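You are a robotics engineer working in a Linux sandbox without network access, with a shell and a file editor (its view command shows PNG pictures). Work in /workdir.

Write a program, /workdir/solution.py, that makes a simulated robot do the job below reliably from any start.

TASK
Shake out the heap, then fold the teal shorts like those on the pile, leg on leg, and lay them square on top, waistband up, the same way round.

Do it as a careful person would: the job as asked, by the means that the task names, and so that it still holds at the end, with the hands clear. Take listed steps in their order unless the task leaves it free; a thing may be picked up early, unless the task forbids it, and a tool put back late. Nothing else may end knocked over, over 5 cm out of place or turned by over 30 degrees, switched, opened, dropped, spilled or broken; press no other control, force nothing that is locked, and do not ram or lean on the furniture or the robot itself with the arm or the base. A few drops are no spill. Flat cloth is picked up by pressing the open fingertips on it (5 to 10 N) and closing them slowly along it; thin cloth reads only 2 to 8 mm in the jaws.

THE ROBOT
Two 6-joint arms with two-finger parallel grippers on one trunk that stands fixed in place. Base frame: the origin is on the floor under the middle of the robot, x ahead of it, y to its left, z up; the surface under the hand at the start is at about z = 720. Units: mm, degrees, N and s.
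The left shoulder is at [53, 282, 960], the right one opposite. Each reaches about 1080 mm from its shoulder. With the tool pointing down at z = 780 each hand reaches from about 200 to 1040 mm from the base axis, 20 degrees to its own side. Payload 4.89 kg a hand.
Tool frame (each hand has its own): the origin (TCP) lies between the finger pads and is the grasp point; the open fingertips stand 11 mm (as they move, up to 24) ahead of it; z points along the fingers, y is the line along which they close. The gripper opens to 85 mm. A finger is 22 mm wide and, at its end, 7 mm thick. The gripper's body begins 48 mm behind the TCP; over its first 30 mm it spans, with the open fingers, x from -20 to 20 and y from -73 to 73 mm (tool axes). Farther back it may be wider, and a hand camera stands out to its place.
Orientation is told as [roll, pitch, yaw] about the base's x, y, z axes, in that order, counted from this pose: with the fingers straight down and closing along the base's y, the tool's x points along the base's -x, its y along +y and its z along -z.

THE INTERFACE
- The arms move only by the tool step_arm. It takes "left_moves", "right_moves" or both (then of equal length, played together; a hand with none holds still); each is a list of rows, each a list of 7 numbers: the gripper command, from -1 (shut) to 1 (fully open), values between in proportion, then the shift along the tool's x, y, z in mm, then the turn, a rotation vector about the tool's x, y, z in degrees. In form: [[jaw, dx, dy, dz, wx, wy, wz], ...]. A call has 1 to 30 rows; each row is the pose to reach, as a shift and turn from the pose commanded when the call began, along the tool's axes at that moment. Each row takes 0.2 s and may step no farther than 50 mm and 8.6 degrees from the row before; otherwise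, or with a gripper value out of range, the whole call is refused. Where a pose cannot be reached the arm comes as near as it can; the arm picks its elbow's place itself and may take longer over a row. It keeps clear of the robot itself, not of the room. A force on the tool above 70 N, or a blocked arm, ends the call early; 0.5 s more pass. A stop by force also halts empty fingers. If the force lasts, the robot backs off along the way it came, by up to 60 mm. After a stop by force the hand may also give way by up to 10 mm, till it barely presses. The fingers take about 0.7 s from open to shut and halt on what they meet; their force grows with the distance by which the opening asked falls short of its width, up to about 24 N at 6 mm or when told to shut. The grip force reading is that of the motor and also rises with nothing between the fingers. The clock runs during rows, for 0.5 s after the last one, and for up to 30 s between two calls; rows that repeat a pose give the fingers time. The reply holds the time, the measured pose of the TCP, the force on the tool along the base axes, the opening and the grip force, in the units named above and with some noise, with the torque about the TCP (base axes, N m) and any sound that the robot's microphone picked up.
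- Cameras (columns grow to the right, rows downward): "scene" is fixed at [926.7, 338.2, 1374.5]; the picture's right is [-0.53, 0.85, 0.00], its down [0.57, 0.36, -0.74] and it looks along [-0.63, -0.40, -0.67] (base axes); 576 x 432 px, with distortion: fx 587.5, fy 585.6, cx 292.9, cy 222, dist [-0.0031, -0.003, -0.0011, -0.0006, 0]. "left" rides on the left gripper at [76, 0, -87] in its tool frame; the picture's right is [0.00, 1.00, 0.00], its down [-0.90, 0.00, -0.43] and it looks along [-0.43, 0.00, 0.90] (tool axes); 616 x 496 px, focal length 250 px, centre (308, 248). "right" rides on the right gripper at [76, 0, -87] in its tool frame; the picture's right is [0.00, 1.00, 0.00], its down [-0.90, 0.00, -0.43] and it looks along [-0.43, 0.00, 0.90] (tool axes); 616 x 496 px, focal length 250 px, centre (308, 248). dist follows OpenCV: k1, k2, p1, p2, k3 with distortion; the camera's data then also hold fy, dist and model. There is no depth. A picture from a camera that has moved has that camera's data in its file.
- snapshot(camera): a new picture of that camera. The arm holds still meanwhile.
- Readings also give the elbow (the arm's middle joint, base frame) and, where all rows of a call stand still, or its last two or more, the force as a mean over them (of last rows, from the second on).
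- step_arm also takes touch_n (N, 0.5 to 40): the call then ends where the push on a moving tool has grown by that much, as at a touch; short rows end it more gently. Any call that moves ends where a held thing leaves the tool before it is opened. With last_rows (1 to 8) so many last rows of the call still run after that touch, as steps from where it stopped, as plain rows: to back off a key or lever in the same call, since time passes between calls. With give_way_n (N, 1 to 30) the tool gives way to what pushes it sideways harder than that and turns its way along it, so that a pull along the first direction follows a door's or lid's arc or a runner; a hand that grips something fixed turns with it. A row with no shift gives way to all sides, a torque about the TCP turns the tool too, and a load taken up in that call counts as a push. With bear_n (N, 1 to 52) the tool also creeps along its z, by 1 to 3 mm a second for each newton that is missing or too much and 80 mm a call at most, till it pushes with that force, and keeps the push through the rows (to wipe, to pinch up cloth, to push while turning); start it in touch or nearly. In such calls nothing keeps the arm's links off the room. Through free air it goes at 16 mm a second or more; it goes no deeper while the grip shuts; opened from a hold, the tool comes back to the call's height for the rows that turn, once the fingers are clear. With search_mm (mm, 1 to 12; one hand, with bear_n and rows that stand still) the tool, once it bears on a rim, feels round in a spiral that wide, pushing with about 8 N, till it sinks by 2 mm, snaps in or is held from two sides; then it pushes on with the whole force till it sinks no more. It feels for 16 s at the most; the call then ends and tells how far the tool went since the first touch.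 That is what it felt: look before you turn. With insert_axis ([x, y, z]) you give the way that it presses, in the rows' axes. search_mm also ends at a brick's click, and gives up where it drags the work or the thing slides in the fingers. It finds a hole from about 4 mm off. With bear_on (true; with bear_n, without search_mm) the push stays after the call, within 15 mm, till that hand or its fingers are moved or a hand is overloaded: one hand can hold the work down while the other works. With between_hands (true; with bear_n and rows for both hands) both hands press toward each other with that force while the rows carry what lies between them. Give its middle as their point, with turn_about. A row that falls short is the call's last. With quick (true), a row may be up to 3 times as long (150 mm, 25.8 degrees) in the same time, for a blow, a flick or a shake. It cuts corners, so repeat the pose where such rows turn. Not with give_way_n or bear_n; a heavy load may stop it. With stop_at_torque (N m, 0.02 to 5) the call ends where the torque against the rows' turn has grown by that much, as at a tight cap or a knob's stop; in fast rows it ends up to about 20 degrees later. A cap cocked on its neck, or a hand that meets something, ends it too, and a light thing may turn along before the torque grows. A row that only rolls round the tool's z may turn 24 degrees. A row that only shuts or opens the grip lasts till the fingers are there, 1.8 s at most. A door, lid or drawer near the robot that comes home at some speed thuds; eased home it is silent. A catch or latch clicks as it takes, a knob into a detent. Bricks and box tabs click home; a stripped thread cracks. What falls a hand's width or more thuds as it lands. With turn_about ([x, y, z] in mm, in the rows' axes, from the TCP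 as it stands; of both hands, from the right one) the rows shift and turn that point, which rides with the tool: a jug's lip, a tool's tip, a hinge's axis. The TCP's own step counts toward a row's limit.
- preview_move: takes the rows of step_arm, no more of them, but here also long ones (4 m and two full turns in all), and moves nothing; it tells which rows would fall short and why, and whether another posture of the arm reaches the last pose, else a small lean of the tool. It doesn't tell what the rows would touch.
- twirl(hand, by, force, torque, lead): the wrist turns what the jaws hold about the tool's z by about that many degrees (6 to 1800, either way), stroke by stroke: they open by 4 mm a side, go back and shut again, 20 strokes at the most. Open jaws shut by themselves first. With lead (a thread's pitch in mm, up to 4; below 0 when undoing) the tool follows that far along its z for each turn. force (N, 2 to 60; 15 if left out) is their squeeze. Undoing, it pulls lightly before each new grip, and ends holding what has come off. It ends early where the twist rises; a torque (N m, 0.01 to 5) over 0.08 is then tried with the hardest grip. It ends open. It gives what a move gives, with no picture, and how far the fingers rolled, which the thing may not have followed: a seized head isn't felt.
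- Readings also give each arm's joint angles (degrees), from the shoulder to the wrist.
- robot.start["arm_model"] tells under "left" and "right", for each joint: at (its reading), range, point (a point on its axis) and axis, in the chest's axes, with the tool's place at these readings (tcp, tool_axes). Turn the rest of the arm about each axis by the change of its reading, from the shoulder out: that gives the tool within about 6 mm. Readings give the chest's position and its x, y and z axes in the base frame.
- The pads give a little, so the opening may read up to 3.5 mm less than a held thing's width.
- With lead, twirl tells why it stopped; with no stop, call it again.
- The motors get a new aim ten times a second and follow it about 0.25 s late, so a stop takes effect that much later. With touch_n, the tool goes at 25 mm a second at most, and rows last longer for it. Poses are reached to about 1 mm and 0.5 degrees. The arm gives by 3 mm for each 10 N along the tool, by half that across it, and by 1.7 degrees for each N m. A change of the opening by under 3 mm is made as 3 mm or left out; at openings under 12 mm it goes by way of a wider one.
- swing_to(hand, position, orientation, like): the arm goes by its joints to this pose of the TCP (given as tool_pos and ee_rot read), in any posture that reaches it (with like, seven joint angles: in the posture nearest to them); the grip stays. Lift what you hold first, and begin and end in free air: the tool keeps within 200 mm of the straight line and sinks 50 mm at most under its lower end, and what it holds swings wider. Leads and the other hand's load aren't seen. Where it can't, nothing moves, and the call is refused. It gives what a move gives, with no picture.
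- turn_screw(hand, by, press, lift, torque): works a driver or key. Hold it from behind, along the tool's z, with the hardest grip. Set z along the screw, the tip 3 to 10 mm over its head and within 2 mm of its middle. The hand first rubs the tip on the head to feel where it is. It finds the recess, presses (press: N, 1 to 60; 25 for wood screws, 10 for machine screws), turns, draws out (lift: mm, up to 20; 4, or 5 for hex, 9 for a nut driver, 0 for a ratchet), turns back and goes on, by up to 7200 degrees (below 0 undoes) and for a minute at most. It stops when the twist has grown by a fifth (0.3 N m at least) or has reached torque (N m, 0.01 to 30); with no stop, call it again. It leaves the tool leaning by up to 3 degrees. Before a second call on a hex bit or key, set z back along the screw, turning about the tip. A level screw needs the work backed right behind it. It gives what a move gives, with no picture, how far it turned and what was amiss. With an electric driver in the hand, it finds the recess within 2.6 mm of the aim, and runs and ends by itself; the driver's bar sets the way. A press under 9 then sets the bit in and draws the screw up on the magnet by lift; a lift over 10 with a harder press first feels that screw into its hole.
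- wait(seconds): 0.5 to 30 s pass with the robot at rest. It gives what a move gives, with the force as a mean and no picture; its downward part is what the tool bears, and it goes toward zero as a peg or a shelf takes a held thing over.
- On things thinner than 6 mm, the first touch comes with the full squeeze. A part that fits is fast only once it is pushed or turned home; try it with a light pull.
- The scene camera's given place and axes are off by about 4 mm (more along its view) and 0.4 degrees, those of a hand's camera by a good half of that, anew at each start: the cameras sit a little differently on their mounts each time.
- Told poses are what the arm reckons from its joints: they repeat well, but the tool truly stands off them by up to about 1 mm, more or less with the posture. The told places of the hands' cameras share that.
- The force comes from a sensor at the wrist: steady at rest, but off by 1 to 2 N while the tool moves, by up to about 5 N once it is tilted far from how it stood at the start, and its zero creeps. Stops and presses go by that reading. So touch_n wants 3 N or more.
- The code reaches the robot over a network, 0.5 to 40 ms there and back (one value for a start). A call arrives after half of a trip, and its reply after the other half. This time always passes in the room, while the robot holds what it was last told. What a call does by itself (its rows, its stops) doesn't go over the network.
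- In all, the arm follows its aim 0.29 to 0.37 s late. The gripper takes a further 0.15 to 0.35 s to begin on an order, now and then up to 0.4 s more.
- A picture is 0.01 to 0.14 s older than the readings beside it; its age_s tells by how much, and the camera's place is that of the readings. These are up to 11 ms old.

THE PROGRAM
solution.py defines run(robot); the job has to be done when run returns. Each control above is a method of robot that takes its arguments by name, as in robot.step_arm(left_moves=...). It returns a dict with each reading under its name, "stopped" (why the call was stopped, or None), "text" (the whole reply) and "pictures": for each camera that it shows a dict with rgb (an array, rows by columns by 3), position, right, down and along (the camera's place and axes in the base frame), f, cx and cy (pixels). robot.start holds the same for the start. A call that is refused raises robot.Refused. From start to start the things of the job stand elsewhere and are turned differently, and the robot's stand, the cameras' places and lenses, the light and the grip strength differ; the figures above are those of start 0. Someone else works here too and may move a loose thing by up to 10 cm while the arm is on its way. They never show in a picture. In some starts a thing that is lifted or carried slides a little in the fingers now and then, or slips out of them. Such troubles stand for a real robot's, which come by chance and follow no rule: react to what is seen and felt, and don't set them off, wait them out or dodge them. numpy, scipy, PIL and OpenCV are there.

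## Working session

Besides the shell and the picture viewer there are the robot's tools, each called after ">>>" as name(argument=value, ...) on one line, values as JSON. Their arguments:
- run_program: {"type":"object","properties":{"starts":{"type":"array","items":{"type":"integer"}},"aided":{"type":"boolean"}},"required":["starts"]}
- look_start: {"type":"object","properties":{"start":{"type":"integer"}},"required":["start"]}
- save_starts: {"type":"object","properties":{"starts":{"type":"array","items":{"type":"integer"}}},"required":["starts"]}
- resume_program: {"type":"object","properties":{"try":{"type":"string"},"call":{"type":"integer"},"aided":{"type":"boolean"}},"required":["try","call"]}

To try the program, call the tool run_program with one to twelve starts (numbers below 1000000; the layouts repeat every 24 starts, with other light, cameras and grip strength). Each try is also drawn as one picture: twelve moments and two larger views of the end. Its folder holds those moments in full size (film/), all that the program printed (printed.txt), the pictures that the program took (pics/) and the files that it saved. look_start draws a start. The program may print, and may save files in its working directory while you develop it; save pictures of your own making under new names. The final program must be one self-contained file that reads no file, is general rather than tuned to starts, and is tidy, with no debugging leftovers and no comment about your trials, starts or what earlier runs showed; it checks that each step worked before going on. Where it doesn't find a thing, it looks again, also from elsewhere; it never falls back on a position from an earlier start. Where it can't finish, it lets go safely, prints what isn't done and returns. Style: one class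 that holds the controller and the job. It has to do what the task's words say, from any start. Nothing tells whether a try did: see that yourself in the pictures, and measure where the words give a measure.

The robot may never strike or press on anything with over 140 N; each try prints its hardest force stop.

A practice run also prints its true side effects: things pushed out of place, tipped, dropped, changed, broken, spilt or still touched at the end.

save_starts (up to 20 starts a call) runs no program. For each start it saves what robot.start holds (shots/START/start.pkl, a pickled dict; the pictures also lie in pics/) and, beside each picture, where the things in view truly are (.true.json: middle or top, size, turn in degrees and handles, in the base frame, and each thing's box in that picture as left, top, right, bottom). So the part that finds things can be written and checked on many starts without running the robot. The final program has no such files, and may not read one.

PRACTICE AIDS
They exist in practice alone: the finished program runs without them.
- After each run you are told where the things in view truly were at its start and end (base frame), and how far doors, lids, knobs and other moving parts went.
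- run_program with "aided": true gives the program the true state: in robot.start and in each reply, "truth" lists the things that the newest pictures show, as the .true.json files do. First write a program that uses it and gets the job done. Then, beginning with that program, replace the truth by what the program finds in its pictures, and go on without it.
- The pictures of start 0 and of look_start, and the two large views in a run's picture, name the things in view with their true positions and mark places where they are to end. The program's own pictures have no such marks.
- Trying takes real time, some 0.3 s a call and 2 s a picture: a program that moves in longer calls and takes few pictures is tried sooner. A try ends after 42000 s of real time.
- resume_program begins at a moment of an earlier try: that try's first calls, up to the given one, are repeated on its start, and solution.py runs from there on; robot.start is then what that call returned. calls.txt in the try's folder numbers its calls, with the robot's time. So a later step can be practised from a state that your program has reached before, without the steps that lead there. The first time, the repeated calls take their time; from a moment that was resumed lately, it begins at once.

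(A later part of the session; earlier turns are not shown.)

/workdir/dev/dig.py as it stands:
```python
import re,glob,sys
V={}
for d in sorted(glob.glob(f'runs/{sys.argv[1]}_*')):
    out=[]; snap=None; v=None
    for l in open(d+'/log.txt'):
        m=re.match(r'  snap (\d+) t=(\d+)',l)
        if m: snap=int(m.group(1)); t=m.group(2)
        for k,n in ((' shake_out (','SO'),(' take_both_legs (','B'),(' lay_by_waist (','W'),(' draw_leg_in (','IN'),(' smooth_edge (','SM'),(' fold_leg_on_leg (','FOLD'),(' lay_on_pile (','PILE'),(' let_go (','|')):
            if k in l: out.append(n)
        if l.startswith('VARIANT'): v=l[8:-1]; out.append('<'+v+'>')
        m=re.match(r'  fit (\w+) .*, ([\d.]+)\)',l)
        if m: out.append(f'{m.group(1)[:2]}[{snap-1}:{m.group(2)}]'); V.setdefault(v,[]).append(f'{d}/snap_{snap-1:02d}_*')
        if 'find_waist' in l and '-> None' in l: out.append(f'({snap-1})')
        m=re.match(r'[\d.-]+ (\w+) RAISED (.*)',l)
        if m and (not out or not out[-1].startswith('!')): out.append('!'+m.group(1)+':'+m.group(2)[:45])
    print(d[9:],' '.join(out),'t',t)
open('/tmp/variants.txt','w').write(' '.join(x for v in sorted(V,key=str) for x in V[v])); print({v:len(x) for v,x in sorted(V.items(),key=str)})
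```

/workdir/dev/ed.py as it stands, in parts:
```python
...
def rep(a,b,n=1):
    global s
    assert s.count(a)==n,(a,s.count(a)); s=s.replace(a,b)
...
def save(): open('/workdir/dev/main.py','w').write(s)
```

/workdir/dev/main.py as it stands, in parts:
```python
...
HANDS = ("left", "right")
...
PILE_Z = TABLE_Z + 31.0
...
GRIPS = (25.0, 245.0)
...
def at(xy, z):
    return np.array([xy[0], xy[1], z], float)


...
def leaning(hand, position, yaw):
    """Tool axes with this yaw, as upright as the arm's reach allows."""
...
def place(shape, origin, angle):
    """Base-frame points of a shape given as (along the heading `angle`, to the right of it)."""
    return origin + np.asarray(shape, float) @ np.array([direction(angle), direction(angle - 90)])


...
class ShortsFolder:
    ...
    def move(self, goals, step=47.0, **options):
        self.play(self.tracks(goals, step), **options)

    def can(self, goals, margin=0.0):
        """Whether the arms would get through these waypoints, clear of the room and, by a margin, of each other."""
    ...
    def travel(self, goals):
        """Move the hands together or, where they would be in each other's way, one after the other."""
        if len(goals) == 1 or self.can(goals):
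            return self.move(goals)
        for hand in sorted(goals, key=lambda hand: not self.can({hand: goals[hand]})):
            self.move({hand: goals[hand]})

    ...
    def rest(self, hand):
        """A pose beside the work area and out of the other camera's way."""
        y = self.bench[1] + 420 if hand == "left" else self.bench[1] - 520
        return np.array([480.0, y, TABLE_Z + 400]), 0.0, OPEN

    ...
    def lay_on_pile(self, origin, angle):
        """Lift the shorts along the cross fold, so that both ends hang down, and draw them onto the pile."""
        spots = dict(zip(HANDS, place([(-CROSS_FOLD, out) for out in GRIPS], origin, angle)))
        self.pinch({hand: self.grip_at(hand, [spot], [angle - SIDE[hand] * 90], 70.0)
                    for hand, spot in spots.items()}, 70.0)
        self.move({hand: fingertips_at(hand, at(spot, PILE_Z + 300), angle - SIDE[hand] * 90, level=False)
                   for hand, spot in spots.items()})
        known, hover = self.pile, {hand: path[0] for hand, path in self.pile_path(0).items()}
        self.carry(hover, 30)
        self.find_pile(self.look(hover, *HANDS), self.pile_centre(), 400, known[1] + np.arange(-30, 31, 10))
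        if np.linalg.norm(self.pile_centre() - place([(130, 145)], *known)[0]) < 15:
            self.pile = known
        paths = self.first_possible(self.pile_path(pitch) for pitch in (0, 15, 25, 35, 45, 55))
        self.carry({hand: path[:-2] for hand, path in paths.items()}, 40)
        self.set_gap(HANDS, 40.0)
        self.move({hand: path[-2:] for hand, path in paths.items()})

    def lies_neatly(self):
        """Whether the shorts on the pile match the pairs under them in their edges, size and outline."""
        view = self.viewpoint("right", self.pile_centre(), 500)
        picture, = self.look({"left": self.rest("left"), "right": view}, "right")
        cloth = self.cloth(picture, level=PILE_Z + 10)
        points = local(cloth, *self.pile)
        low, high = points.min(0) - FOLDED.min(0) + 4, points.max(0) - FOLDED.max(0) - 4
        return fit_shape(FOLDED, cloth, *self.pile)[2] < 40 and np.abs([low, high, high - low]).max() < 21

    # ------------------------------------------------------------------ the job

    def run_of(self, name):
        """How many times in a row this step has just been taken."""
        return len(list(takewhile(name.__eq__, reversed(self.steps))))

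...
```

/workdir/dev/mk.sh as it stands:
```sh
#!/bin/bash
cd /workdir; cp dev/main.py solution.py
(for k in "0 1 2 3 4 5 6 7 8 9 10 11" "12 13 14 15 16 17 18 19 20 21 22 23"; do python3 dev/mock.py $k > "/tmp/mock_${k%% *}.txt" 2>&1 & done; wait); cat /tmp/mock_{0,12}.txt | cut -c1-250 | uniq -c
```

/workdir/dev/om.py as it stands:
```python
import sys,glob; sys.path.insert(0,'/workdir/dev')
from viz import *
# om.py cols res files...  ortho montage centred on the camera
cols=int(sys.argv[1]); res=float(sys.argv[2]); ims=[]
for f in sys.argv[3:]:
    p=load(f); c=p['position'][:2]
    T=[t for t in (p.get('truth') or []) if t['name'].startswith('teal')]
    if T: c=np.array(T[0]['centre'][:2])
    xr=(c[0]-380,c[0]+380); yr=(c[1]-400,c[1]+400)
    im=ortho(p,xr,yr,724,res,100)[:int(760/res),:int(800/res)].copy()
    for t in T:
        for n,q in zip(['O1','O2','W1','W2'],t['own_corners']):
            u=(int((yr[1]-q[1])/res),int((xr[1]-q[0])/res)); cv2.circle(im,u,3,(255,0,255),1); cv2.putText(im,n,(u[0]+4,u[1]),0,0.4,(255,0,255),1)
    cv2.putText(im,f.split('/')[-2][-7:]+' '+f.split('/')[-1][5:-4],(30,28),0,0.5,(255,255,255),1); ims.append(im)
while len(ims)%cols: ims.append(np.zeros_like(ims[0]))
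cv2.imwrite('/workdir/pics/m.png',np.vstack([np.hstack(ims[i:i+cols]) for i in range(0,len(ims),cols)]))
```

View /workdir/pics/m.png

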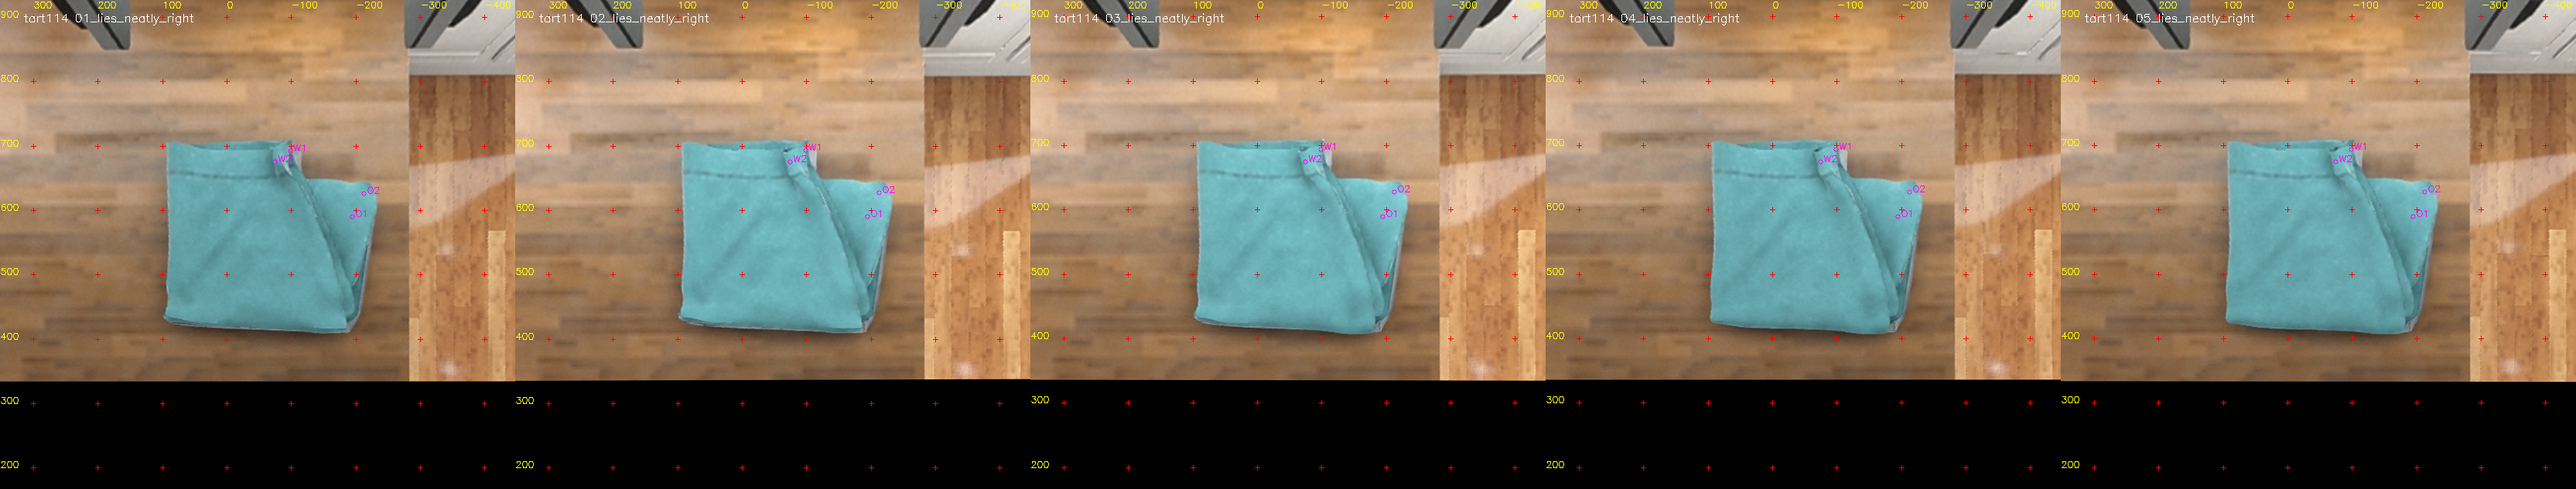

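View /workdir/runs/053_start114/film.png

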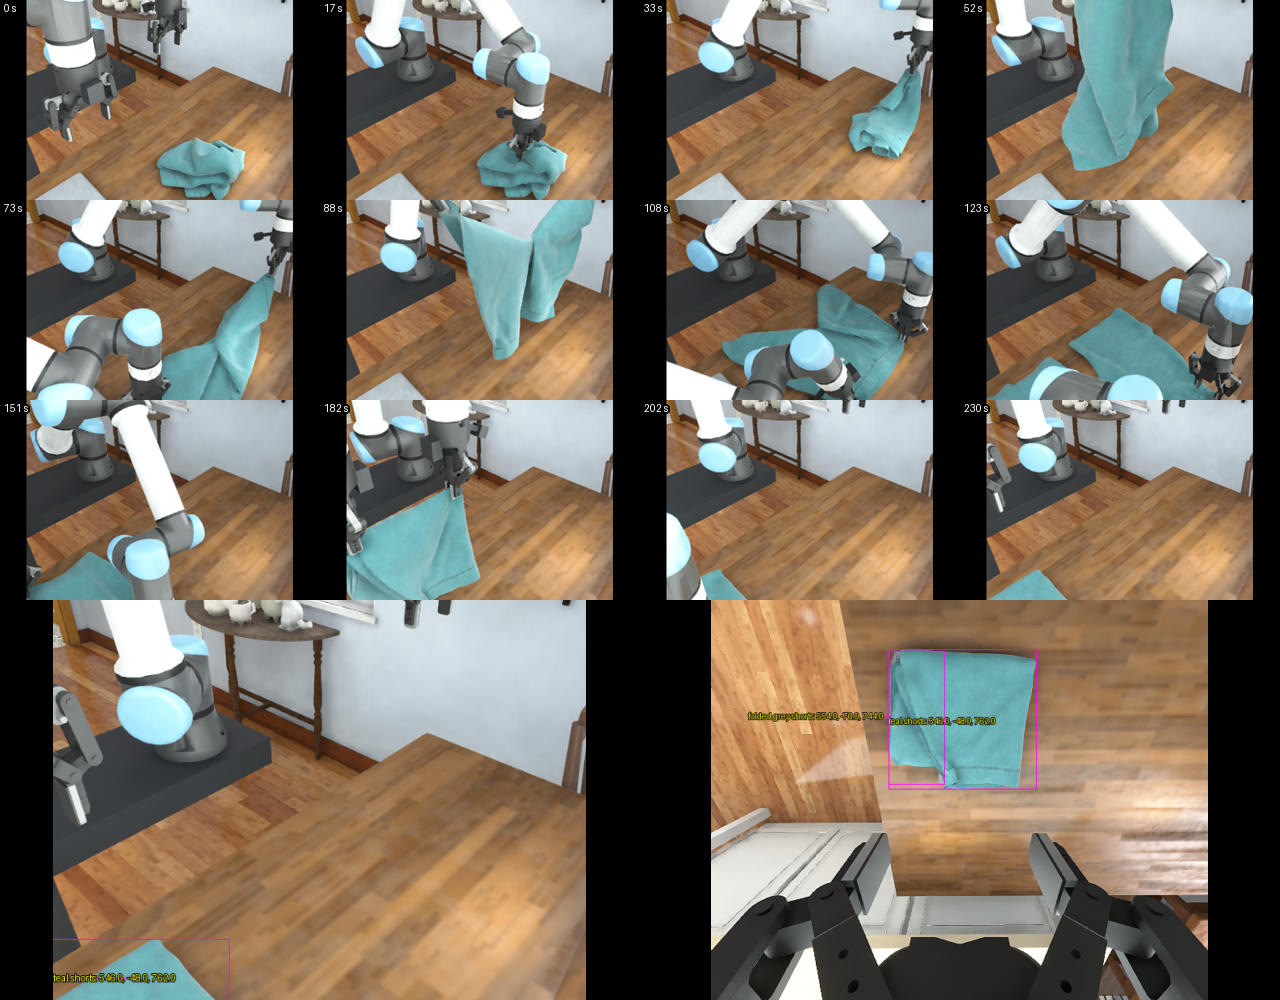

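```bash
cd /workdir; cp dev/main.py dev/main_v6.py; cat dev/ed.py; python3 - <<'E'
exec(open('/workdir/dev/ed.py').read())
rep('''        self.move({hand: path[-2:] for hand, path in paths.items()})

''','''        self.move({hand: path[-2:] for hand, path in paths.items()})
        self.travel({hand: self.rest(hand) for hand in HANDS})
        with suppress(RuntimeError):
            self.pat_down()

    def pat_down(self):
        """Press flat the marks that the fingers have left at the waist's corner and on the cross fold."""
        for xy in place([(248, 160), (20, GRIPS[1]), (20, GRIPS[0])], *self.pile):
            axes = leaning("right", at(xy, PILE_Z + 130), self.pile[1])
            high, low, pressed = ((at(xy, PILE_Z + height) - 17 * axes[:, 2], axes, 18.0) for height in (110, 55, 8))
            if self.can({"right": [high, low, pressed]}):
                self.move({"right": [high, low]})
                self.move({"right": pressed}, touch_n=6)
                self.move({"right": high})

''')
save()
E
dev/mk.sh; cat dev/main.py dev/hook.py > solution.py
```

```text
s=open('/workdir/dev/main.py').read()
def rep(a,b,n=1):
    global s
    assert s.count(a)==n,(a,s.count(a)); s=s.replace(a,b)
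def between(a,b,new):
    global s
    i=s.index(a); j=s.index(b,i); s=s[:i]+new+s[j:]
def save(): open('/workdir/dev/main.py','w').write(s)
      2 Trying again: the arms can't reach the left side of the shorts
      1 Done: the shorts lie folded on the pile.
      1 0 done 185 99 [875.  45.]
      1 Done: the shorts lie folded on the pile.
      1 1 done 147 76 [850. 110.]
      1 Done: the shorts lie folded on the pile.
      1 2 done 146 76 [850. 145.]
      1 Done: the shorts lie folded on the pile.
      1 3 done 144 76 [875.  91.]
      1 Done: the shorts lie folded on the pile.
      1 4 done 143 73 [820.  78.]
      1 Done: the shorts lie folded on the pile.
      1 5 done 142 73 [816. 110.]
      1 Done: the shorts lie folded on the pile.
      1 6 done 145 76 [850. 175.]
      1 Done: the shorts lie folded on the pile.
      1 7 done 142 73 [850.  79.]
      1 Done: the shorts lie folded on the pile.
      1 8 done 142 73 [820. 102.]
      1 Done: the shorts lie folded on the pile.
      1 9 done 145 76 [850. 106.]
      1 Done: the shorts lie folded on the pile.
      1 10 done 145 76 [840. 249.]
      1 Done: the shorts lie folded on the pile.
      1 11 done 146 76 [850. 150.]
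      1 Done: the shorts lie folded on the pile.
      1 12 done 146 76 [ 850. -114.]
      1 Done: the shorts lie folded on the pile.
      1 13 done 145 76 [850.  60.]
      1 Done: the shorts lie folded on the pile.
      1 14 done 145 76 [850. 197.]
      1 Done: the shorts lie folded on the pile.
      1 15 done 145 76 [850. 114.]
      1 Done: the shorts lie folded on the pile.
      1 16 done 147 76 [850. 151.]
      1 Done: the shorts lie folded on the pile.
      1 17 done 146 76 [850. 138.]
      1 Done: the shorts lie folded on the pile.
      1 18 done 144 76 [825. 196.]
      1 Done: the shorts lie folded on the pile.
      1 19 done 146 76 [808. 200.]
      1 Done: the shorts lie folded on the pile.
      1 20 done 146 76 [812. 200.]
      1 Done: the shorts lie folded on the pile.
      1 21 done 145 76 [850. 216.]
      1 Done: the shorts lie folded on the pile.
      1 22 done 146 76 [914. 143.]
      1 Done: the shorts lie folded on the pile.
      1 23 done 145 76 [840. 200.]
```

>>> run_program(starts=[120,123,130,138,124,139,125,121,126,127,132,129], aided=true)

```text
start 120: the program ran to its end; ended at 207 s after 193 calls; force stops 0; side effects: none; picture: runs/054_start120/film.png
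truly, at the start (base frame, mm): teal shorts middle [591.0, 151.0, 752.0], its own corners (two of the hem, then the upper outer ends) [[582.0, 199.0, 721.0], [483.0, 148.0, 721.0], [512.0, 36.0, 725.0], [648.0, 69.0, 723.0]], the middle of its top edge [529.0, 97.0, 721.0], 18% lying open; folded grey shorts middle [417.0, -249.0, 744.0], turned -74.0 degrees; folded blue shorts middle [404.0, -245.0, 728.0], turned -75.0 degrees
truly, at the end (base frame, mm): teal shorts middle [398.0, -230.0, 762.0], its own corners (two of the hem, then the upper outer ends) [[497.0, -353.0, 755.0], [515.0, -365.0, 775.0], [557.0, -225.0, 756.0], [549.0, -245.0, 769.0]], the middle of its top edge [503.0, -73.0, 776.0], 31% lying open; folded grey shorts middle [417.0, -249.0, 744.0], turned -74.0 degrees; folded blue shorts middle [404.0, -245.0, 728.0], turned -75.0 degrees
Done: the shorts lie folded on the pile.

start 123: the program ran to its end; ended at 422 s after 386 calls; force stops 0; side effects: wj shorts is still touched; picture: runs/054_start123/film.png
truly, at the start (base frame, mm): teal shorts middle [543.0, 215.0, 752.0], its own corners (two of the hem, then the upper outer ends) [[573.0, 254.0, 721.0], [469.0, 294.0, 721.0], [405.0, 198.0, 725.0], [520.0, 118.0, 723.0]], the middle of its top edge [461.0, 226.0, 721.0], 18% lying open; folded grey shorts middle [410.0, -183.0, 744.0], turned -85.0 degrees; folded blue shorts middle [400.0, -186.0, 728.0], turned -86.0 degrees
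truly, at the end (base frame, mm): teal shorts middle [613.0, 90.0, 1114.0], its own corners (two of the hem, then the upper outer ends) [[623.0, 86.0, 1494.0], [706.0, 99.0, 847.0], [599.0, 35.0, 870.0], [583.0, 196.0, 1065.0]], the middle of its top edge [536.0, 73.0, 947.0], 11% lying open; folded grey shorts middle [410.0, -183.0, 744.0], turned -85.0 degrees; folded blue shorts middle [400.0, -186.0, 728.0], turned -86.0 degrees
Trying again: the shorts do not lie neatly on the pile
EXC time cap

start 130: the program ran to its end; ended at 422 s after 348 calls; force stops 1, the hardest at 83 N; side effects: wj shorts is still touched; picture: runs/054_start130/film.png
truly, at the start (base frame, mm): teal shorts middle [561.0, 138.0, 752.0], its own corners (two of the hem, then the upper outer ends) [[575.0, 185.0, 721.0], [463.0, 186.0, 721.0], [437.0, 73.0, 725.0], [573.0, 39.0, 723.0]], the middle of its top edge [480.0, 119.0, 721.0], 18% lying open; folded grey shorts middle [366.0, -259.0, 744.0], turned -76.0 degrees; folded blue shorts middle [356.0, -256.0, 728.0], turned -77.0 degrees
truly, at the end (base frame, mm): teal shorts middle [656.0, 233.0, 748.0], its own corners (two of the hem, then the upper outer ends) [[690.0, -45.0, 732.0], [648.0, 571.0, 881.0], [491.0, 229.0, 738.0], [678.0, 13.0, 721.0]], the middle of its top edge [614.0, 141.0, 726.0], 38% lying open; folded blue shorts middle [356.0, -256.0, 728.0], turned -77.0 degrees; folded grey shorts middle [366.0, -259.0, 744.0], turned -76.0 degrees
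Trying again: stopped in row 6 (right hand): the force on the tool passed its limit at 83 N (the readings are from after the stop); the commanded pose is now the measured one
EXC time cap

start 138: the program ran to its end; ended at 214 s after 206 calls; force stops 0; side effects: none; picture: runs/054_start138/film.png
truly, at the start (base frame, mm): teal shorts middle [680.0, 356.0, 752.0], its own corners (two of the hem, then the upper outer ends) [[692.0, 404.0, 721.0], [581.0, 400.0, 721.0], [559.0, 287.0, 725.0], [696.0, 257.0, 723.0]], the middle of its top edge [600.0, 334.0, 721.0], 18% lying open; folded grey shorts middle [554.0, -70.0, 744.0], turned -92.0 degrees; folded blue shorts middle [543.0, -74.0, 728.0], turned -93.0 degrees
truly, at the end (base frame, mm): teal shorts middle [549.0, -55.0, 762.0], its own corners (two of the hem, then the upper outer ends) [[606.0, -198.0, 753.0], [629.0, -222.0, 749.0], [698.0, -114.0, 753.0], [675.0, -102.0, 773.0]], the middle of its top edge [698.0, 69.0, 769.0], 32% lying open; folded grey shorts middle [554.0, -70.0, 744.0], turned -92.0 degrees; folded blue shorts middle [543.0, -74.0, 728.0], turned -93.0 degrees
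Done: the shorts lie folded on the pile.

start 124: the program ran to its end; ended at 366 s after 313 calls; force stops 0; side effects: none; picture: runs/054_start124/film.png
truly, at the start (base frame, mm): teal shorts middle [577.0, 3.0, 752.0], its own corners (two of the hem, then the upper outer ends) [[582.0, 53.0, 721.0], [473.0, 32.0, 721.0], [469.0, -84.0, 725.0], [608.0, -92.0, 723.0]], the middle of its top edge [502.0, -30.0, 721.0], 18% lying open; folded grey shorts middle [309.0, -433.0, 744.0], turned -89.0 degrees; folded blue shorts middle [298.0, -438.0, 728.0], turned -90.0 degrees
truly, at the end (base frame, mm): teal shorts middle [293.0, -407.0, 762.0], its own corners (two of the hem, then the upper outer ends) [[382.0, -559.0, 759.0], [354.0, -562.0, 764.0], [429.0, -464.0, 772.0], [433.0, -440.0, 760.0]], the middle of its top edge [435.0, -296.0, 768.0], 31% lying open; folded grey shorts middle [309.0, -433.0, 744.0], turned -89.0 degrees; folded blue shorts middle [298.0, -438.0, 728.0], turned -90.0 degrees
Done: the shorts lie folded on the pile.

start 139: the program ran to its end; ended at 348 s after 294 calls; force stops 0; side effects: none; picture: runs/054_start139/film.png
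truly, at the start (base frame, mm): teal shorts middle [577.0, 116.0, 752.0], its own corners (two of the hem, then the upper outer ends) [[568.0, 164.0, 721.0], [469.0, 113.0, 721.0], [498.0, 1.0, 725.0], [634.0, 33.0, 723.0]], the middle of its top edge [514.0, 62.0, 721.0], 18% lying open
truly, at the end (base frame, mm): teal shorts middle [318.0, -291.0, 762.0], its own corners (two of the hem, then the upper outer ends) [[396.0, -425.0, 754.0], [415.0, -454.0, 753.0], [480.0, -318.0, 751.0], [456.0, -322.0, 770.0]], the middle of its top edge [439.0, -137.0, 765.0], 31% lying open; folded grey shorts middle [335.0, -306.0, 744.0], turned -83.0 degrees; folded blue shorts middle [326.0, -306.0, 728.0], turned -84.0 degrees
Done: the shorts lie folded on the pile.

start 125: the program ran to its end; ended at 356 s after 307 calls; force stops 0; side effects: none; picture: runs/054_start125/film.png
truly, at the start (base frame, mm): teal shorts middle [551.0, -5.0, 752.0], its own corners (two of the hem, then the upper outer ends) [[552.0, 45.0, 721.0], [445.0, 17.0, 721.0], [448.0, -99.0, 725.0], [588.0, -97.0, 723.0]], the middle of its top edge [478.0, -43.0, 721.0], 18% lying open; folded grey shorts middle [339.0, -402.0, 744.0], turned -93.0 degrees
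truly, at the end (base frame, mm): teal shorts middle [322.0, -379.0, 762.0], its own corners (two of the hem, then the upper outer ends) [[378.0, -526.0, 754.0], [371.0, -543.0, 788.0], [474.0, -421.0, 759.0], [453.0, -449.0, 768.0]], the middle of its top edge [475.0, -276.0, 782.0], 30% lying open; folded grey shorts middle [339.0, -402.0, 744.0], turned -93.0 degrees; folded blue shorts middle [327.0, -405.0, 728.0], turned -94.0 degrees
Done: the shorts lie folded on the pile.

start 121: the program ran to its end; ended at 245 s after 237 calls; force stops 0; side effects: none; picture: runs/054_start121/film.png
truly, at the start (base frame, mm): teal shorts middle [766.0, -14.0, 752.0], its own corners (two of the hem, then the upper outer ends) [[776.0, 34.0, 721.0], [665.0, 25.0, 721.0], [648.0, -89.0, 725.0], [786.0, -112.0, 723.0]], the middle of its top edge [687.0, -39.0, 721.0], 18% lying open; folded grey shorts middle [599.0, -413.0, 744.0], turned -98.0 degrees; folded blue shorts middle [588.0, -410.0, 728.0], turned -99.0 degrees
truly, at the end (base frame, mm): teal shorts middle [588.0, -389.0, 762.0], its own corners (two of the hem, then the upper outer ends) [[619.0, -553.0, 753.0], [649.0, -565.0, 756.0], [741.0, -435.0, 757.0], [723.0, -440.0, 774.0]], the middle of its top edge [746.0, -271.0, 772.0], 31% lying open; folded grey shorts middle [599.0, -413.0, 744.0], turned -98.0 degrees; folded blue shorts middle [588.0, -409.0, 728.0], turned -99.0 degrees
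Done: the shorts lie folded on the pile.

start 126: the program ran to its end; ended at 421 s after 345 calls; force stops 0; side effects: wj shorts is still touched; picture: runs/054_start126/film.png
truly, at the start (base frame, mm): teal shorts middle [668.0, 41.0, 752.0], its own corners (two of the hem, then the upper outer ends) [[695.0, 82.0, 721.0], [588.0, 115.0, 721.0], [531.0, 14.0, 725.0], [651.0, -57.0, 723.0]], the middle of its top edge [585.0, 47.0, 721.0], 18% lying open; folded grey shorts middle [502.0, -356.0, 744.0], turned -79.0 degrees; folded blue shorts middle [494.0, -355.0, 728.0], turned -80.0 degrees
truly, at the end (base frame, mm): teal shorts middle [483.0, -334.0, 765.0], its own corners (two of the hem, then the upper outer ends) [[601.0, -458.0, 759.0], [577.0, -471.0, 753.0], [612.0, -361.0, 795.0], [628.0, -343.0, 767.0]], the middle of its top edge [599.0, -193.0, 772.0], 28% lying open; folded grey shorts middle [502.0, -356.0, 744.0], turned -79.0 degrees; folded blue shorts middle [494.0, -355.0, 728.0], turned -80.0 degrees
EXC time cap

start 127: the program ran to its end; ended at 327 s after 282 calls; force stops 0; side effects: none; picture: runs/054_start127/film.png
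truly, at the start (base frame, mm): teal shorts middle [567.0, -66.0, 752.0], its own corners (two of the hem, then the upper outer ends) [[585.0, -20.0, 721.0], [474.0, -10.0, 721.0], [438.0, -120.0, 725.0], [570.0, -166.0, 723.0]], the middle of its top edge [485.0, -77.0, 721.0], 18% lying open; folded grey shorts middle [373.0, -434.0, 744.0], turned -88.0 degrees; folded blue shorts middle [363.0, -438.0, 728.0], turned -89.0 degrees
truly, at the end (base frame, mm): teal shorts middle [353.0, -415.0, 762.0], its own corners (two of the hem, then the upper outer ends) [[438.0, -565.0, 773.0], [395.0, -554.0, 767.0], [494.0, -447.0, 782.0], [489.0, -464.0, 758.0]], the middle of its top edge [505.0, -296.0, 764.0], 30% lying open; folded grey shorts middle [373.0, -434.0, 744.0], turned -88.0 degrees; folded blue shorts middle [363.0, -438.0, 728.0], turned -89.0 degrees
Done: the shorts lie folded on the pile.

start 132: the program ran to its end; ended at 207 s after 194 calls; force stops 0; side effects: none; picture: runs/054_start132/film.png
truly, at the start (base frame, mm): teal shorts middle [595.0, -290.0, 752.0], its own corners (two of the hem, then the upper outer ends) [[603.0, -241.0, 721.0], [493.0, -254.0, 721.0], [480.0, -369.0, 725.0], [619.0, -387.0, 723.0]], the middle of its top edge [517.0, -318.0, 721.0], 18% lying open; folded grey shorts middle [463.0, -694.0, 744.0], turned -75.0 degrees; folded blue shorts middle [452.0, -691.0, 728.0], turned -76.0 degrees
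truly, at the end (base frame, mm): teal shorts middle [444.0, -674.0, 761.0], its own corners (two of the hem, then the upper outer ends) [[561.0, -800.0, 767.0], [528.0, -805.0, 755.0], [587.0, -691.0, 780.0], [603.0, -687.0, 756.0]], the middle of its top edge [569.0, -523.0, 768.0], 31% lying open; folded grey shorts middle [463.0, -694.0, 744.0], turned -75.0 degrees; folded blue shorts middle [452.0, -691.0, 728.0], turned -76.0 degrees
Done: the shorts lie folded on the pile.

start 129: the program ran to its end; ended at 399 s after 333 calls; force stops 0; side effects: none; picture: runs/054_start129/film.png
truly, at the start (base frame, mm): teal shorts middle [534.0, -92.0, 752.0], its own corners (two of the hem, then the upper outer ends) [[554.0, -47.0, 721.0], [443.0, -34.0, 721.0], [404.0, -143.0, 725.0], [535.0, -192.0, 723.0]], the middle of its top edge [452.0, -102.0, 721.0], 18% lying open; folded grey shorts middle [417.0, -421.0, 744.0], turned -101.0 degrees; folded blue shorts middle [409.0, -416.0, 728.0], turned -102.0 degrees
truly, at the end (base frame, mm): teal shorts middle [413.0, -404.0, 762.0], its own corners (two of the hem, then the upper outer ends) [[440.0, -556.0, 762.0], [458.0, -582.0, 754.0], [555.0, -481.0, 756.0], [535.0, -473.0, 766.0]], the middle of its top edge [583.0, -303.0, 770.0], 31% lying open; folded grey shorts middle [417.0, -421.0, 744.0], turned -101.0 degrees; folded blue shorts middle [409.0, -416.0, 728.0], turned -102.0 degrees
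Done: the shorts lie folded on the pile.
```

```bash
cd /workdir; python3 dev/dig.py 054; grep -H -A1 edges runs/054_*/log.txt | cut -c1-150; grep '!!' runs/054_*/log.txt | grep -v "as much as was asked" | cut -c1-260; python3 dev/fin.py 4 1.0 runs/054_*
```

```text
start120 SO W FL[10:24] FOLD HA[12:12] PILE FO[15:13] t 206
start121 SO B W FL[12:14] FOLD HA[14:14] SM HA[16:13] PILE FO[19:20] t 245
start123 SO SO B W FL[15:29] W FL[17:24] FOLD HA[19:11] SM HA[21:18] PILE FO[24:37] | !shake_and_trail:time cap t 401
start124 SO B W FL[12:80] SO W FL[17:21] FOLD HA[19:21] SM HA[21:12] PILE FO[24:23] t 366
start125 SO W FL[11:45] W FL[13:59] SO W FL[18:27] FOLD HA[20:12] PILE FO[23:9.93] t 356
start126 SO SO SO SO W FL[21:29] W FL[23:24] FOLD HA[25:19] !lay_on_pile:time cap t 418
start127 SO SO B W FL[15:23] FOLD HA[17:15] SM HA[19:12] PILE FO[22:16] t 326
start129 SO SO B W FL[15:55] SO W FL[20:23] FOLD HA[22:15] PILE FO[25:18] t 399
start130 SO SO B W FL[15:21] FOLD HA[17:18] SM HA[19:15] SM | HA[21:185] !lay_by_ends:time cap t 415
start132 SO W FL[10:13] FOLD HA[12:19] PILE FO[15:18] t 207
start138 SO W FL[10:26] FOLD HA[12:17] SM HA[14:13] PILE FO[17:27] t 213
start139 SO SO SO W FL[16:20] FOLD HA[18:19] SM HA[20:19] PILE FO[23:19] t 347
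{None: 48}
runs/054_start120/log.txt:  edges [-8, -4] [5, -6]
runs/054_start120/log.txt-  fit FOLDED ([240, -141], 16, 13)
--
runs/054_start121/log.txt:  edges [-8, -18] [12, 2]
runs/054_start121/log.txt-  fit FOLDED ([483, -244], -5.93, 20)
--
runs/054_start123/log.txt:  edges [-15, 10] [0, -17]
runs/054_start123/log.txt-  fit FOLDED ([260, -59], 3.45, 37)
--
runs/054_start124/log.txt:  edges [-6, -9] [-6, -6]
runs/054_start124/log.txt-  fit FOLDED ([173, -278], 0.36, 23)
--
runs/054_start125/log.txt:  edges [-9, -4] [0, -1]
runs/054_start125/log.txt-  fit FOLDED ([212, -235], -5.42, 9.93)
--
runs/054_start127/log.txt:  edges [-8, -3] [7, -8]
runs/054_start127/log.txt-  fit FOLDED ([236, -281], -1.12, 16)
--
runs/054_start129/log.txt:  edges [-3, -1] [15, 13]
runs/054_start129/log.txt-  fit FOLDED ([324, -253], -12, 18)
--
runs/054_start132/log.txt:  edges [-12, -6] [15, -3]
runs/054_start132/log.txt-  fit FOLDED ([302, -569], 13, 18)
--
runs/054_start138/log.txt:  edges [-3, -1] [11, 7]
runs/054_start138/log.txt-  fit FOLDED ([435, 86], -4.21, 27)
--
runs/054_start139/log.txt:  edges [-8, -4] [7, 14]
runs/054_start139/log.txt-  fit FOLDED ([180, -176], 8.03, 19)
runs/054_start130/log.txt:  !!  stopped in row 6 (right hand): the force on the tool passed its limit at 83 N (the readings are from after the stop); the commanded pose is now the measured one
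```

View /workdir/pics/m.png

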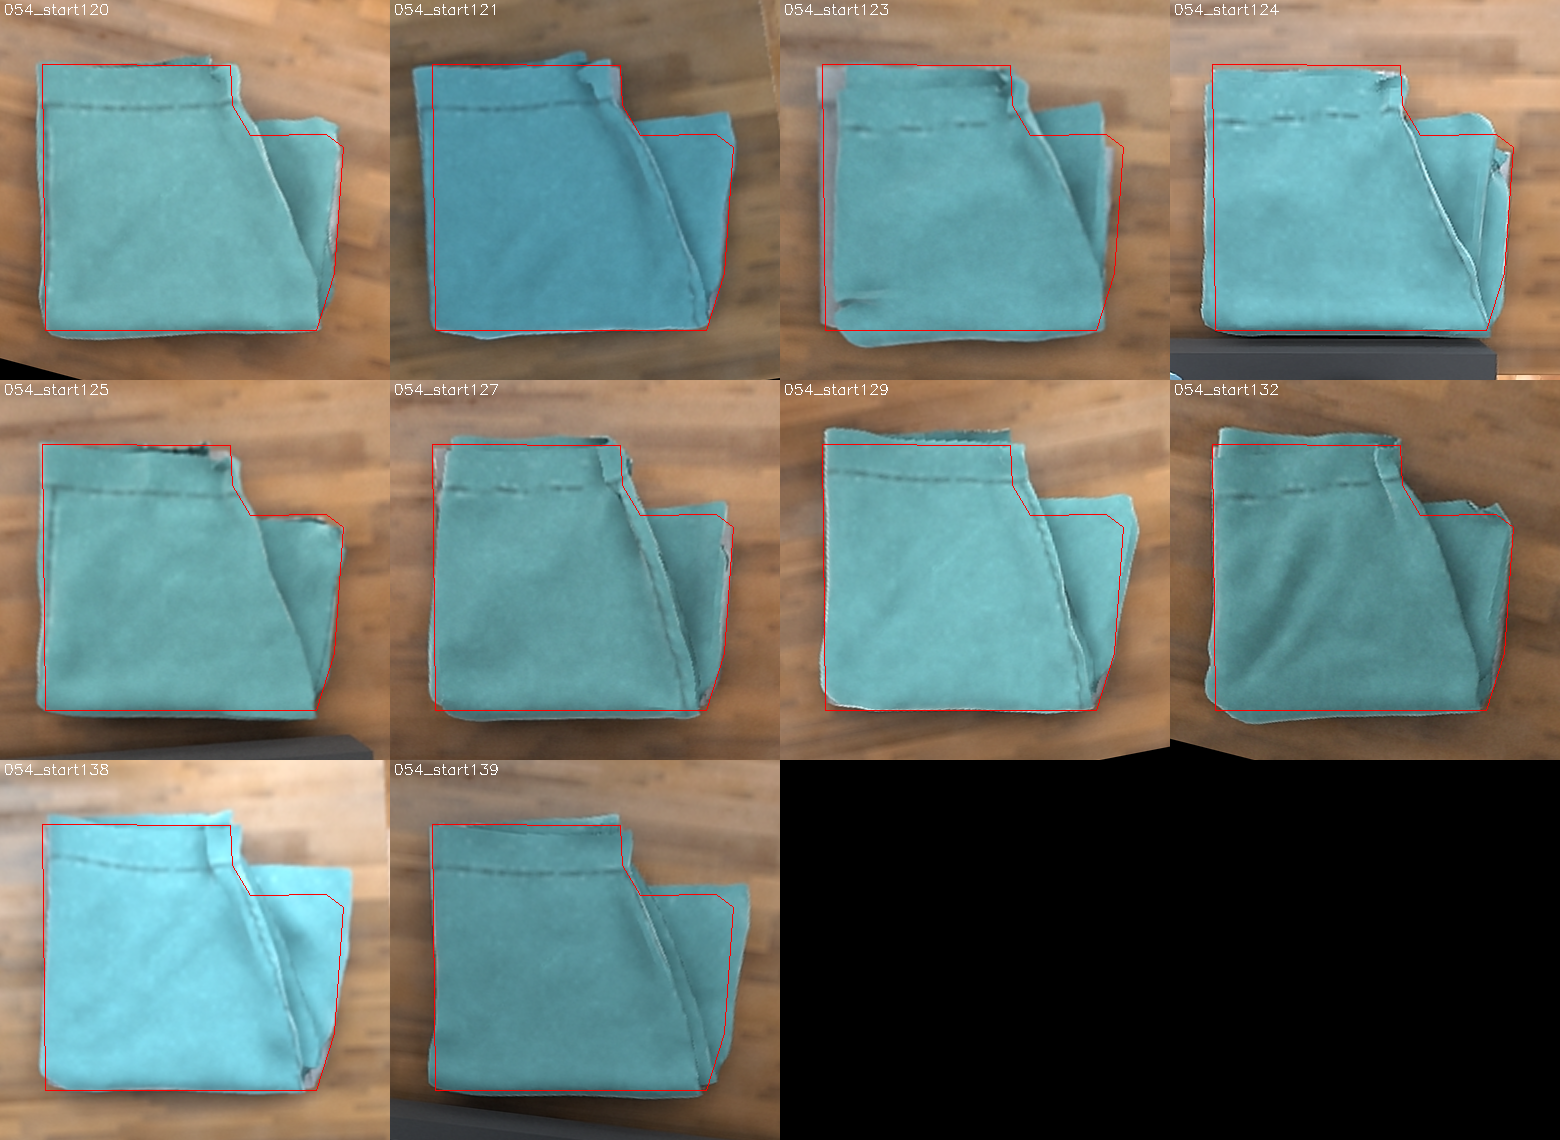

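```bash
cd /workdir; grep -n "" runs/054_start130/log.txt | sed -n '/fold_leg_on_leg/,$p' | cut -c1-230 | head -40; grep STATE runs/054_start130/log.txt; awk '$0 ~ /t *=? *3[0-6][0-9]/' runs/054_start130/calls.txt | head -5; head -3 runs/054_start130/calls.txt; python3 dev/om.py 4 1.2 runs/054_start130/snap_{15,17,19,21}_*.pkl
```

```text
68:  !! fold_leg_on_leg stopped in row 1 (right hand): the force on the tool changed by as much as was asked; the commanded pose now lies on the row's line, as far along as the tool got
69:  bear r [372, 503, 748] F[3, 0, 9] w3.1
70:  bear l [801, 425, 749] F[1, -1, 10] w3.9
71:211.1-247.8 fold_leg_on_leg (<(55421, 2)>, 0.76) -> None
72:  snap 17 t=250.3 truth [[377, -46, 732], [382, -3, 736], [823, 97, 745], [836, 87, 741]] 0.5 753.0
73:  snap 18 t=250.3 truth [[377, -46, 732], [382, -3, 736], [823, 97, 745], [836, 87, 741]] 0.5 753.0
74:  fit HALF ([832, 261], 0.52, 18)
75:250.3-250.3 turned_edge (<pic>, [832, 261], 0.52) -> 240
76:  !! smooth_edge stopped in row 2 (right hand): the force on the tool changed by as much as was asked; the commanded pose now lies on the row's line, as far along as the tool got
77:250.3-259.3 smooth_edge ([832, 261], 0.52, 240) -> None
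78:  snap 19 t=262.7 truth [[377, -46, 732], [383, -2, 737], [821, 88, 747], [836, 87, 741]] 0.49 748.0
79:  snap 20 t=262.7 truth [[377, -46, 732], [383, -2, 737], [821, 88, 747], [836, 87, 741]] 0.49 748.0
80:  fit HALF ([833, 258], 0.50, 15)
81:262.7-262.7 turned_edge (<pic>, [833, 258], 0.50) -> 240
82:  !! smooth_edge stopped in row 3 (right hand): the force on the tool changed by as much as was asked; the commanded pose now lies on the row's line, as far along as the tool got
83:262.7-273.2 smooth_edge ([833, 258], 0.50, 240) -> None
84:  !!  stopped in row 6 (right hand): the force on the tool passed its limit at 83 N (the readings are from after the stop); the commanded pose is now the measured one
85:275.0-283.6 let_go () -> None
86:  snap 21 t=288.0 truth [[374, -54, 734], [376, -10, 736], [681, -10, 741], [669, 170, 742]] 0.34 786.0
87:  snap 22 t=288.0 truth [[374, -54, 734], [376, -10, 736], [681, -10, 741], [669, 170, 742]] 0.34 786.0
88:  fit HALF ([857, 133], -11, 185)
89:  snap 23 t=289.6 truth [[374, -54, 734], [376, -10, 736], [681, -10, 741], [669, 170, 742]] 0.34 786.0
90:288.0-301.9 pick_up (left, [526, 37]) -> None w (4.30, 85)
91:288.0-301.9 take_hold (left, [526, 37], <(20088, 2)>) -> None
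92:305.6-309.5 shake ((left), 4) -> None w (4.30, 85)
93:301.9-315.8 shake_and_trail (left, 0) -> None
94:  snap 24 t=318.6 truth [[682, 297, 721], [670, 299, 742], [736, 480, 734], [640, 552, 721]] 0.22 910.0
95:315.8-318.6 far_tip (left) -> ([701, 291], -69)
96:  bear l [696, 298, 748] F[1, 0, 6] w3.5
97:325.3-331.7 pinch_tips ({left:([701, 291], -69)}) -> None
98:336.6-340.5 shake ((left), 4) -> None w (3.50, 85)
99:331.7-346.6 shake_and_trail (left, 0) -> None
100:  snap 25 t=349.3 truth [[626, 571, 878], [619, 585, 898], [621, 291, 728], [705, 261, 721]] 0.28 914.0
101:346.6-349.3 far_tip (left) -> ([685, 148], -87)
102:  !! pinch_tips stopped in row 1 (left hand): the force on the tool changed by as much as was asked; the commanded pose now lies on the row's line, as far along as the tool got
103:  bear l [685, 159, 750] F[0, 2, 8] w4.7
104:355.0-363.4 pinch_tips ({left:([685, 148], -87)}) -> None
105:367.9-372.0 shake ((left), 4) -> None w (4.70, 85)
106:363.4-378.3 shake_and_trail (left, -60) -> None
107:  snap 26 t=381.2 truth [[710, 152, 735], [619, 127, 721], [483, 575, 737], [502, 531, 776]] 0.34 901.0
  STATE {'near': 160.0, 'far': 915.0, 'left_edge': 672.4425531914894, 'pile': ([204.3, -141.5], 13.0), 'bench': [820.0, 246.2]}
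1 0.1 s preview_move
2 0.1 s preview_move
3 3.4 s step_arm
```

View /workdir/pics/m.png

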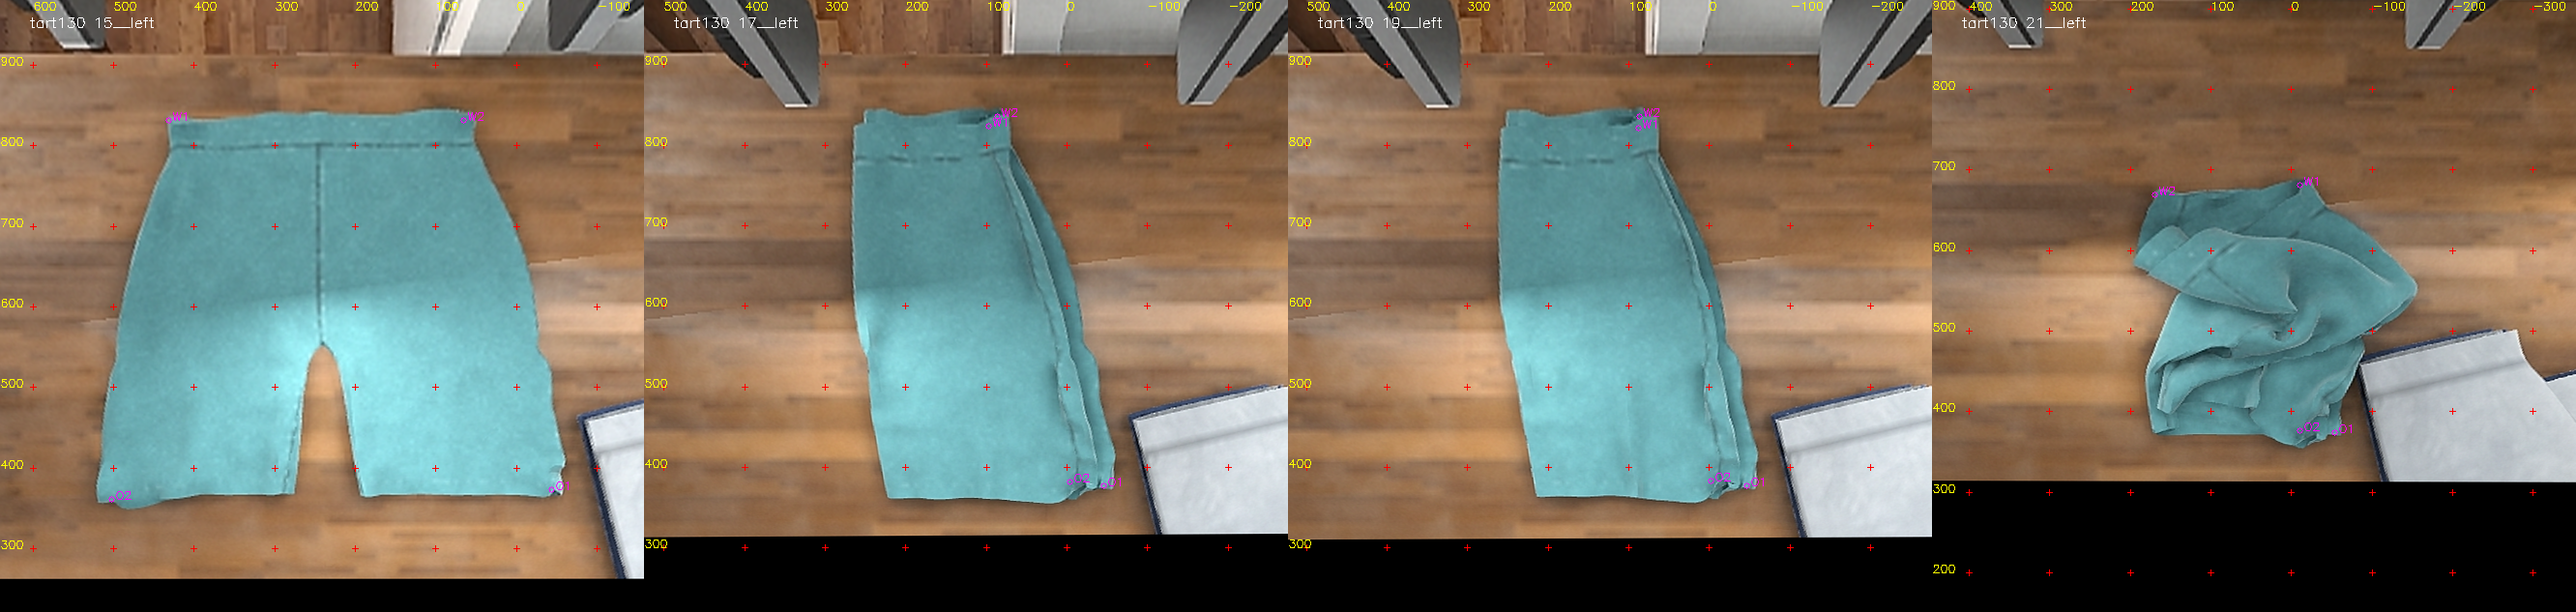

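```bash
cd /workdir; ls runs/054_start130 runs/054_start130/film | head -80 | tr '\n' ' '; awk '$2>255 && $2<290' runs/054_start130/calls.txt
```

```text
runs/054_start130: calls.txt film film.png log.txt pics printed.txt snap_01_survey_left.pkl snap_02_survey_right.pkl snap_03_survey_left.pkl snap_04_survey_right.pkl snap_05_pick_up_left.pkl snap_06_far_tip_right.pkl snap_07_far_tip_right.pkl snap_08__left.pkl snap_09__right.pkl snap_10_far_tip_right.pkl snap_11__left.pkl snap_12__right.pkl snap_13__left.pkl snap_14__right.pkl snap_15__left.pkl snap_16__right.pkl snap_17__left.pkl snap_18__right.pkl snap_19__left.pkl snap_20__right.pkl snap_21__left.pkl snap_22__right.pkl snap_23_pick_up_left.pkl snap_24_far_tip_right.pkl snap_25_far_tip_right.pkl snap_26_far_tip_right.pkl snap_27_far_tip_right.pkl solution.py  runs/054_start130/film: 00_0s.png 01_26s.png 02_43s.png 03_68s.png 04_92s.png 05_120s.png 06_143s.png 07_178s.png 08_224s.png 09_288s.png 10_347s.png 11_422s.png 215 257.0 s step_arm
216 257.0 s preview_move
217 258.2 s step_arm
218 258.2 s preview_move
219 259.3 s step_arm
220 259.3 s preview_move
221 259.4 s preview_move
222 262.7 s step_arm
223 262.7 s snapshot
224 262.7 s snapshot
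225 262.9 s preview_move
226 266.6 s step_arm
227 266.6 s preview_move
228 270.8 s step_arm
229 270.8 s preview_move
230 272.1 s step_arm
231 272.1 s preview_move
232 273.2 s step_arm
233 273.3 s preview_move
234 273.3 s preview_move
235 275.0 s step_arm
236 275.0 s preview_move
237 275.0 s preview_move
238 275.0 s preview_move
239 275.1 s preview_move
240 275.1 s preview_move
241 275.1 s preview_move
242 275.1 s preview_move
243 275.2 s preview_move
244 276.9 s step_arm
245 276.9 s preview_move
246 276.9 s preview_move
247 280.0 s step_arm
248 280.0 s preview_move
249 280.9 s step_arm
250 280.9 s preview_move
251 282.2 s step_arm
252 282.2 s preview_move
253 282.3 s preview_move
254 283.6 s step_arm
255 283.6 s preview_move
256 283.6 s preview_move
257 288.0 s step_arm
258 288.1 s snapshot
259 288.1 s snapshot
260 288.3 s preview_move
261 288.3 s preview_move
262 289.6 s step_arm
263 289.6 s snapshot
264 289.7 s preview_move
```

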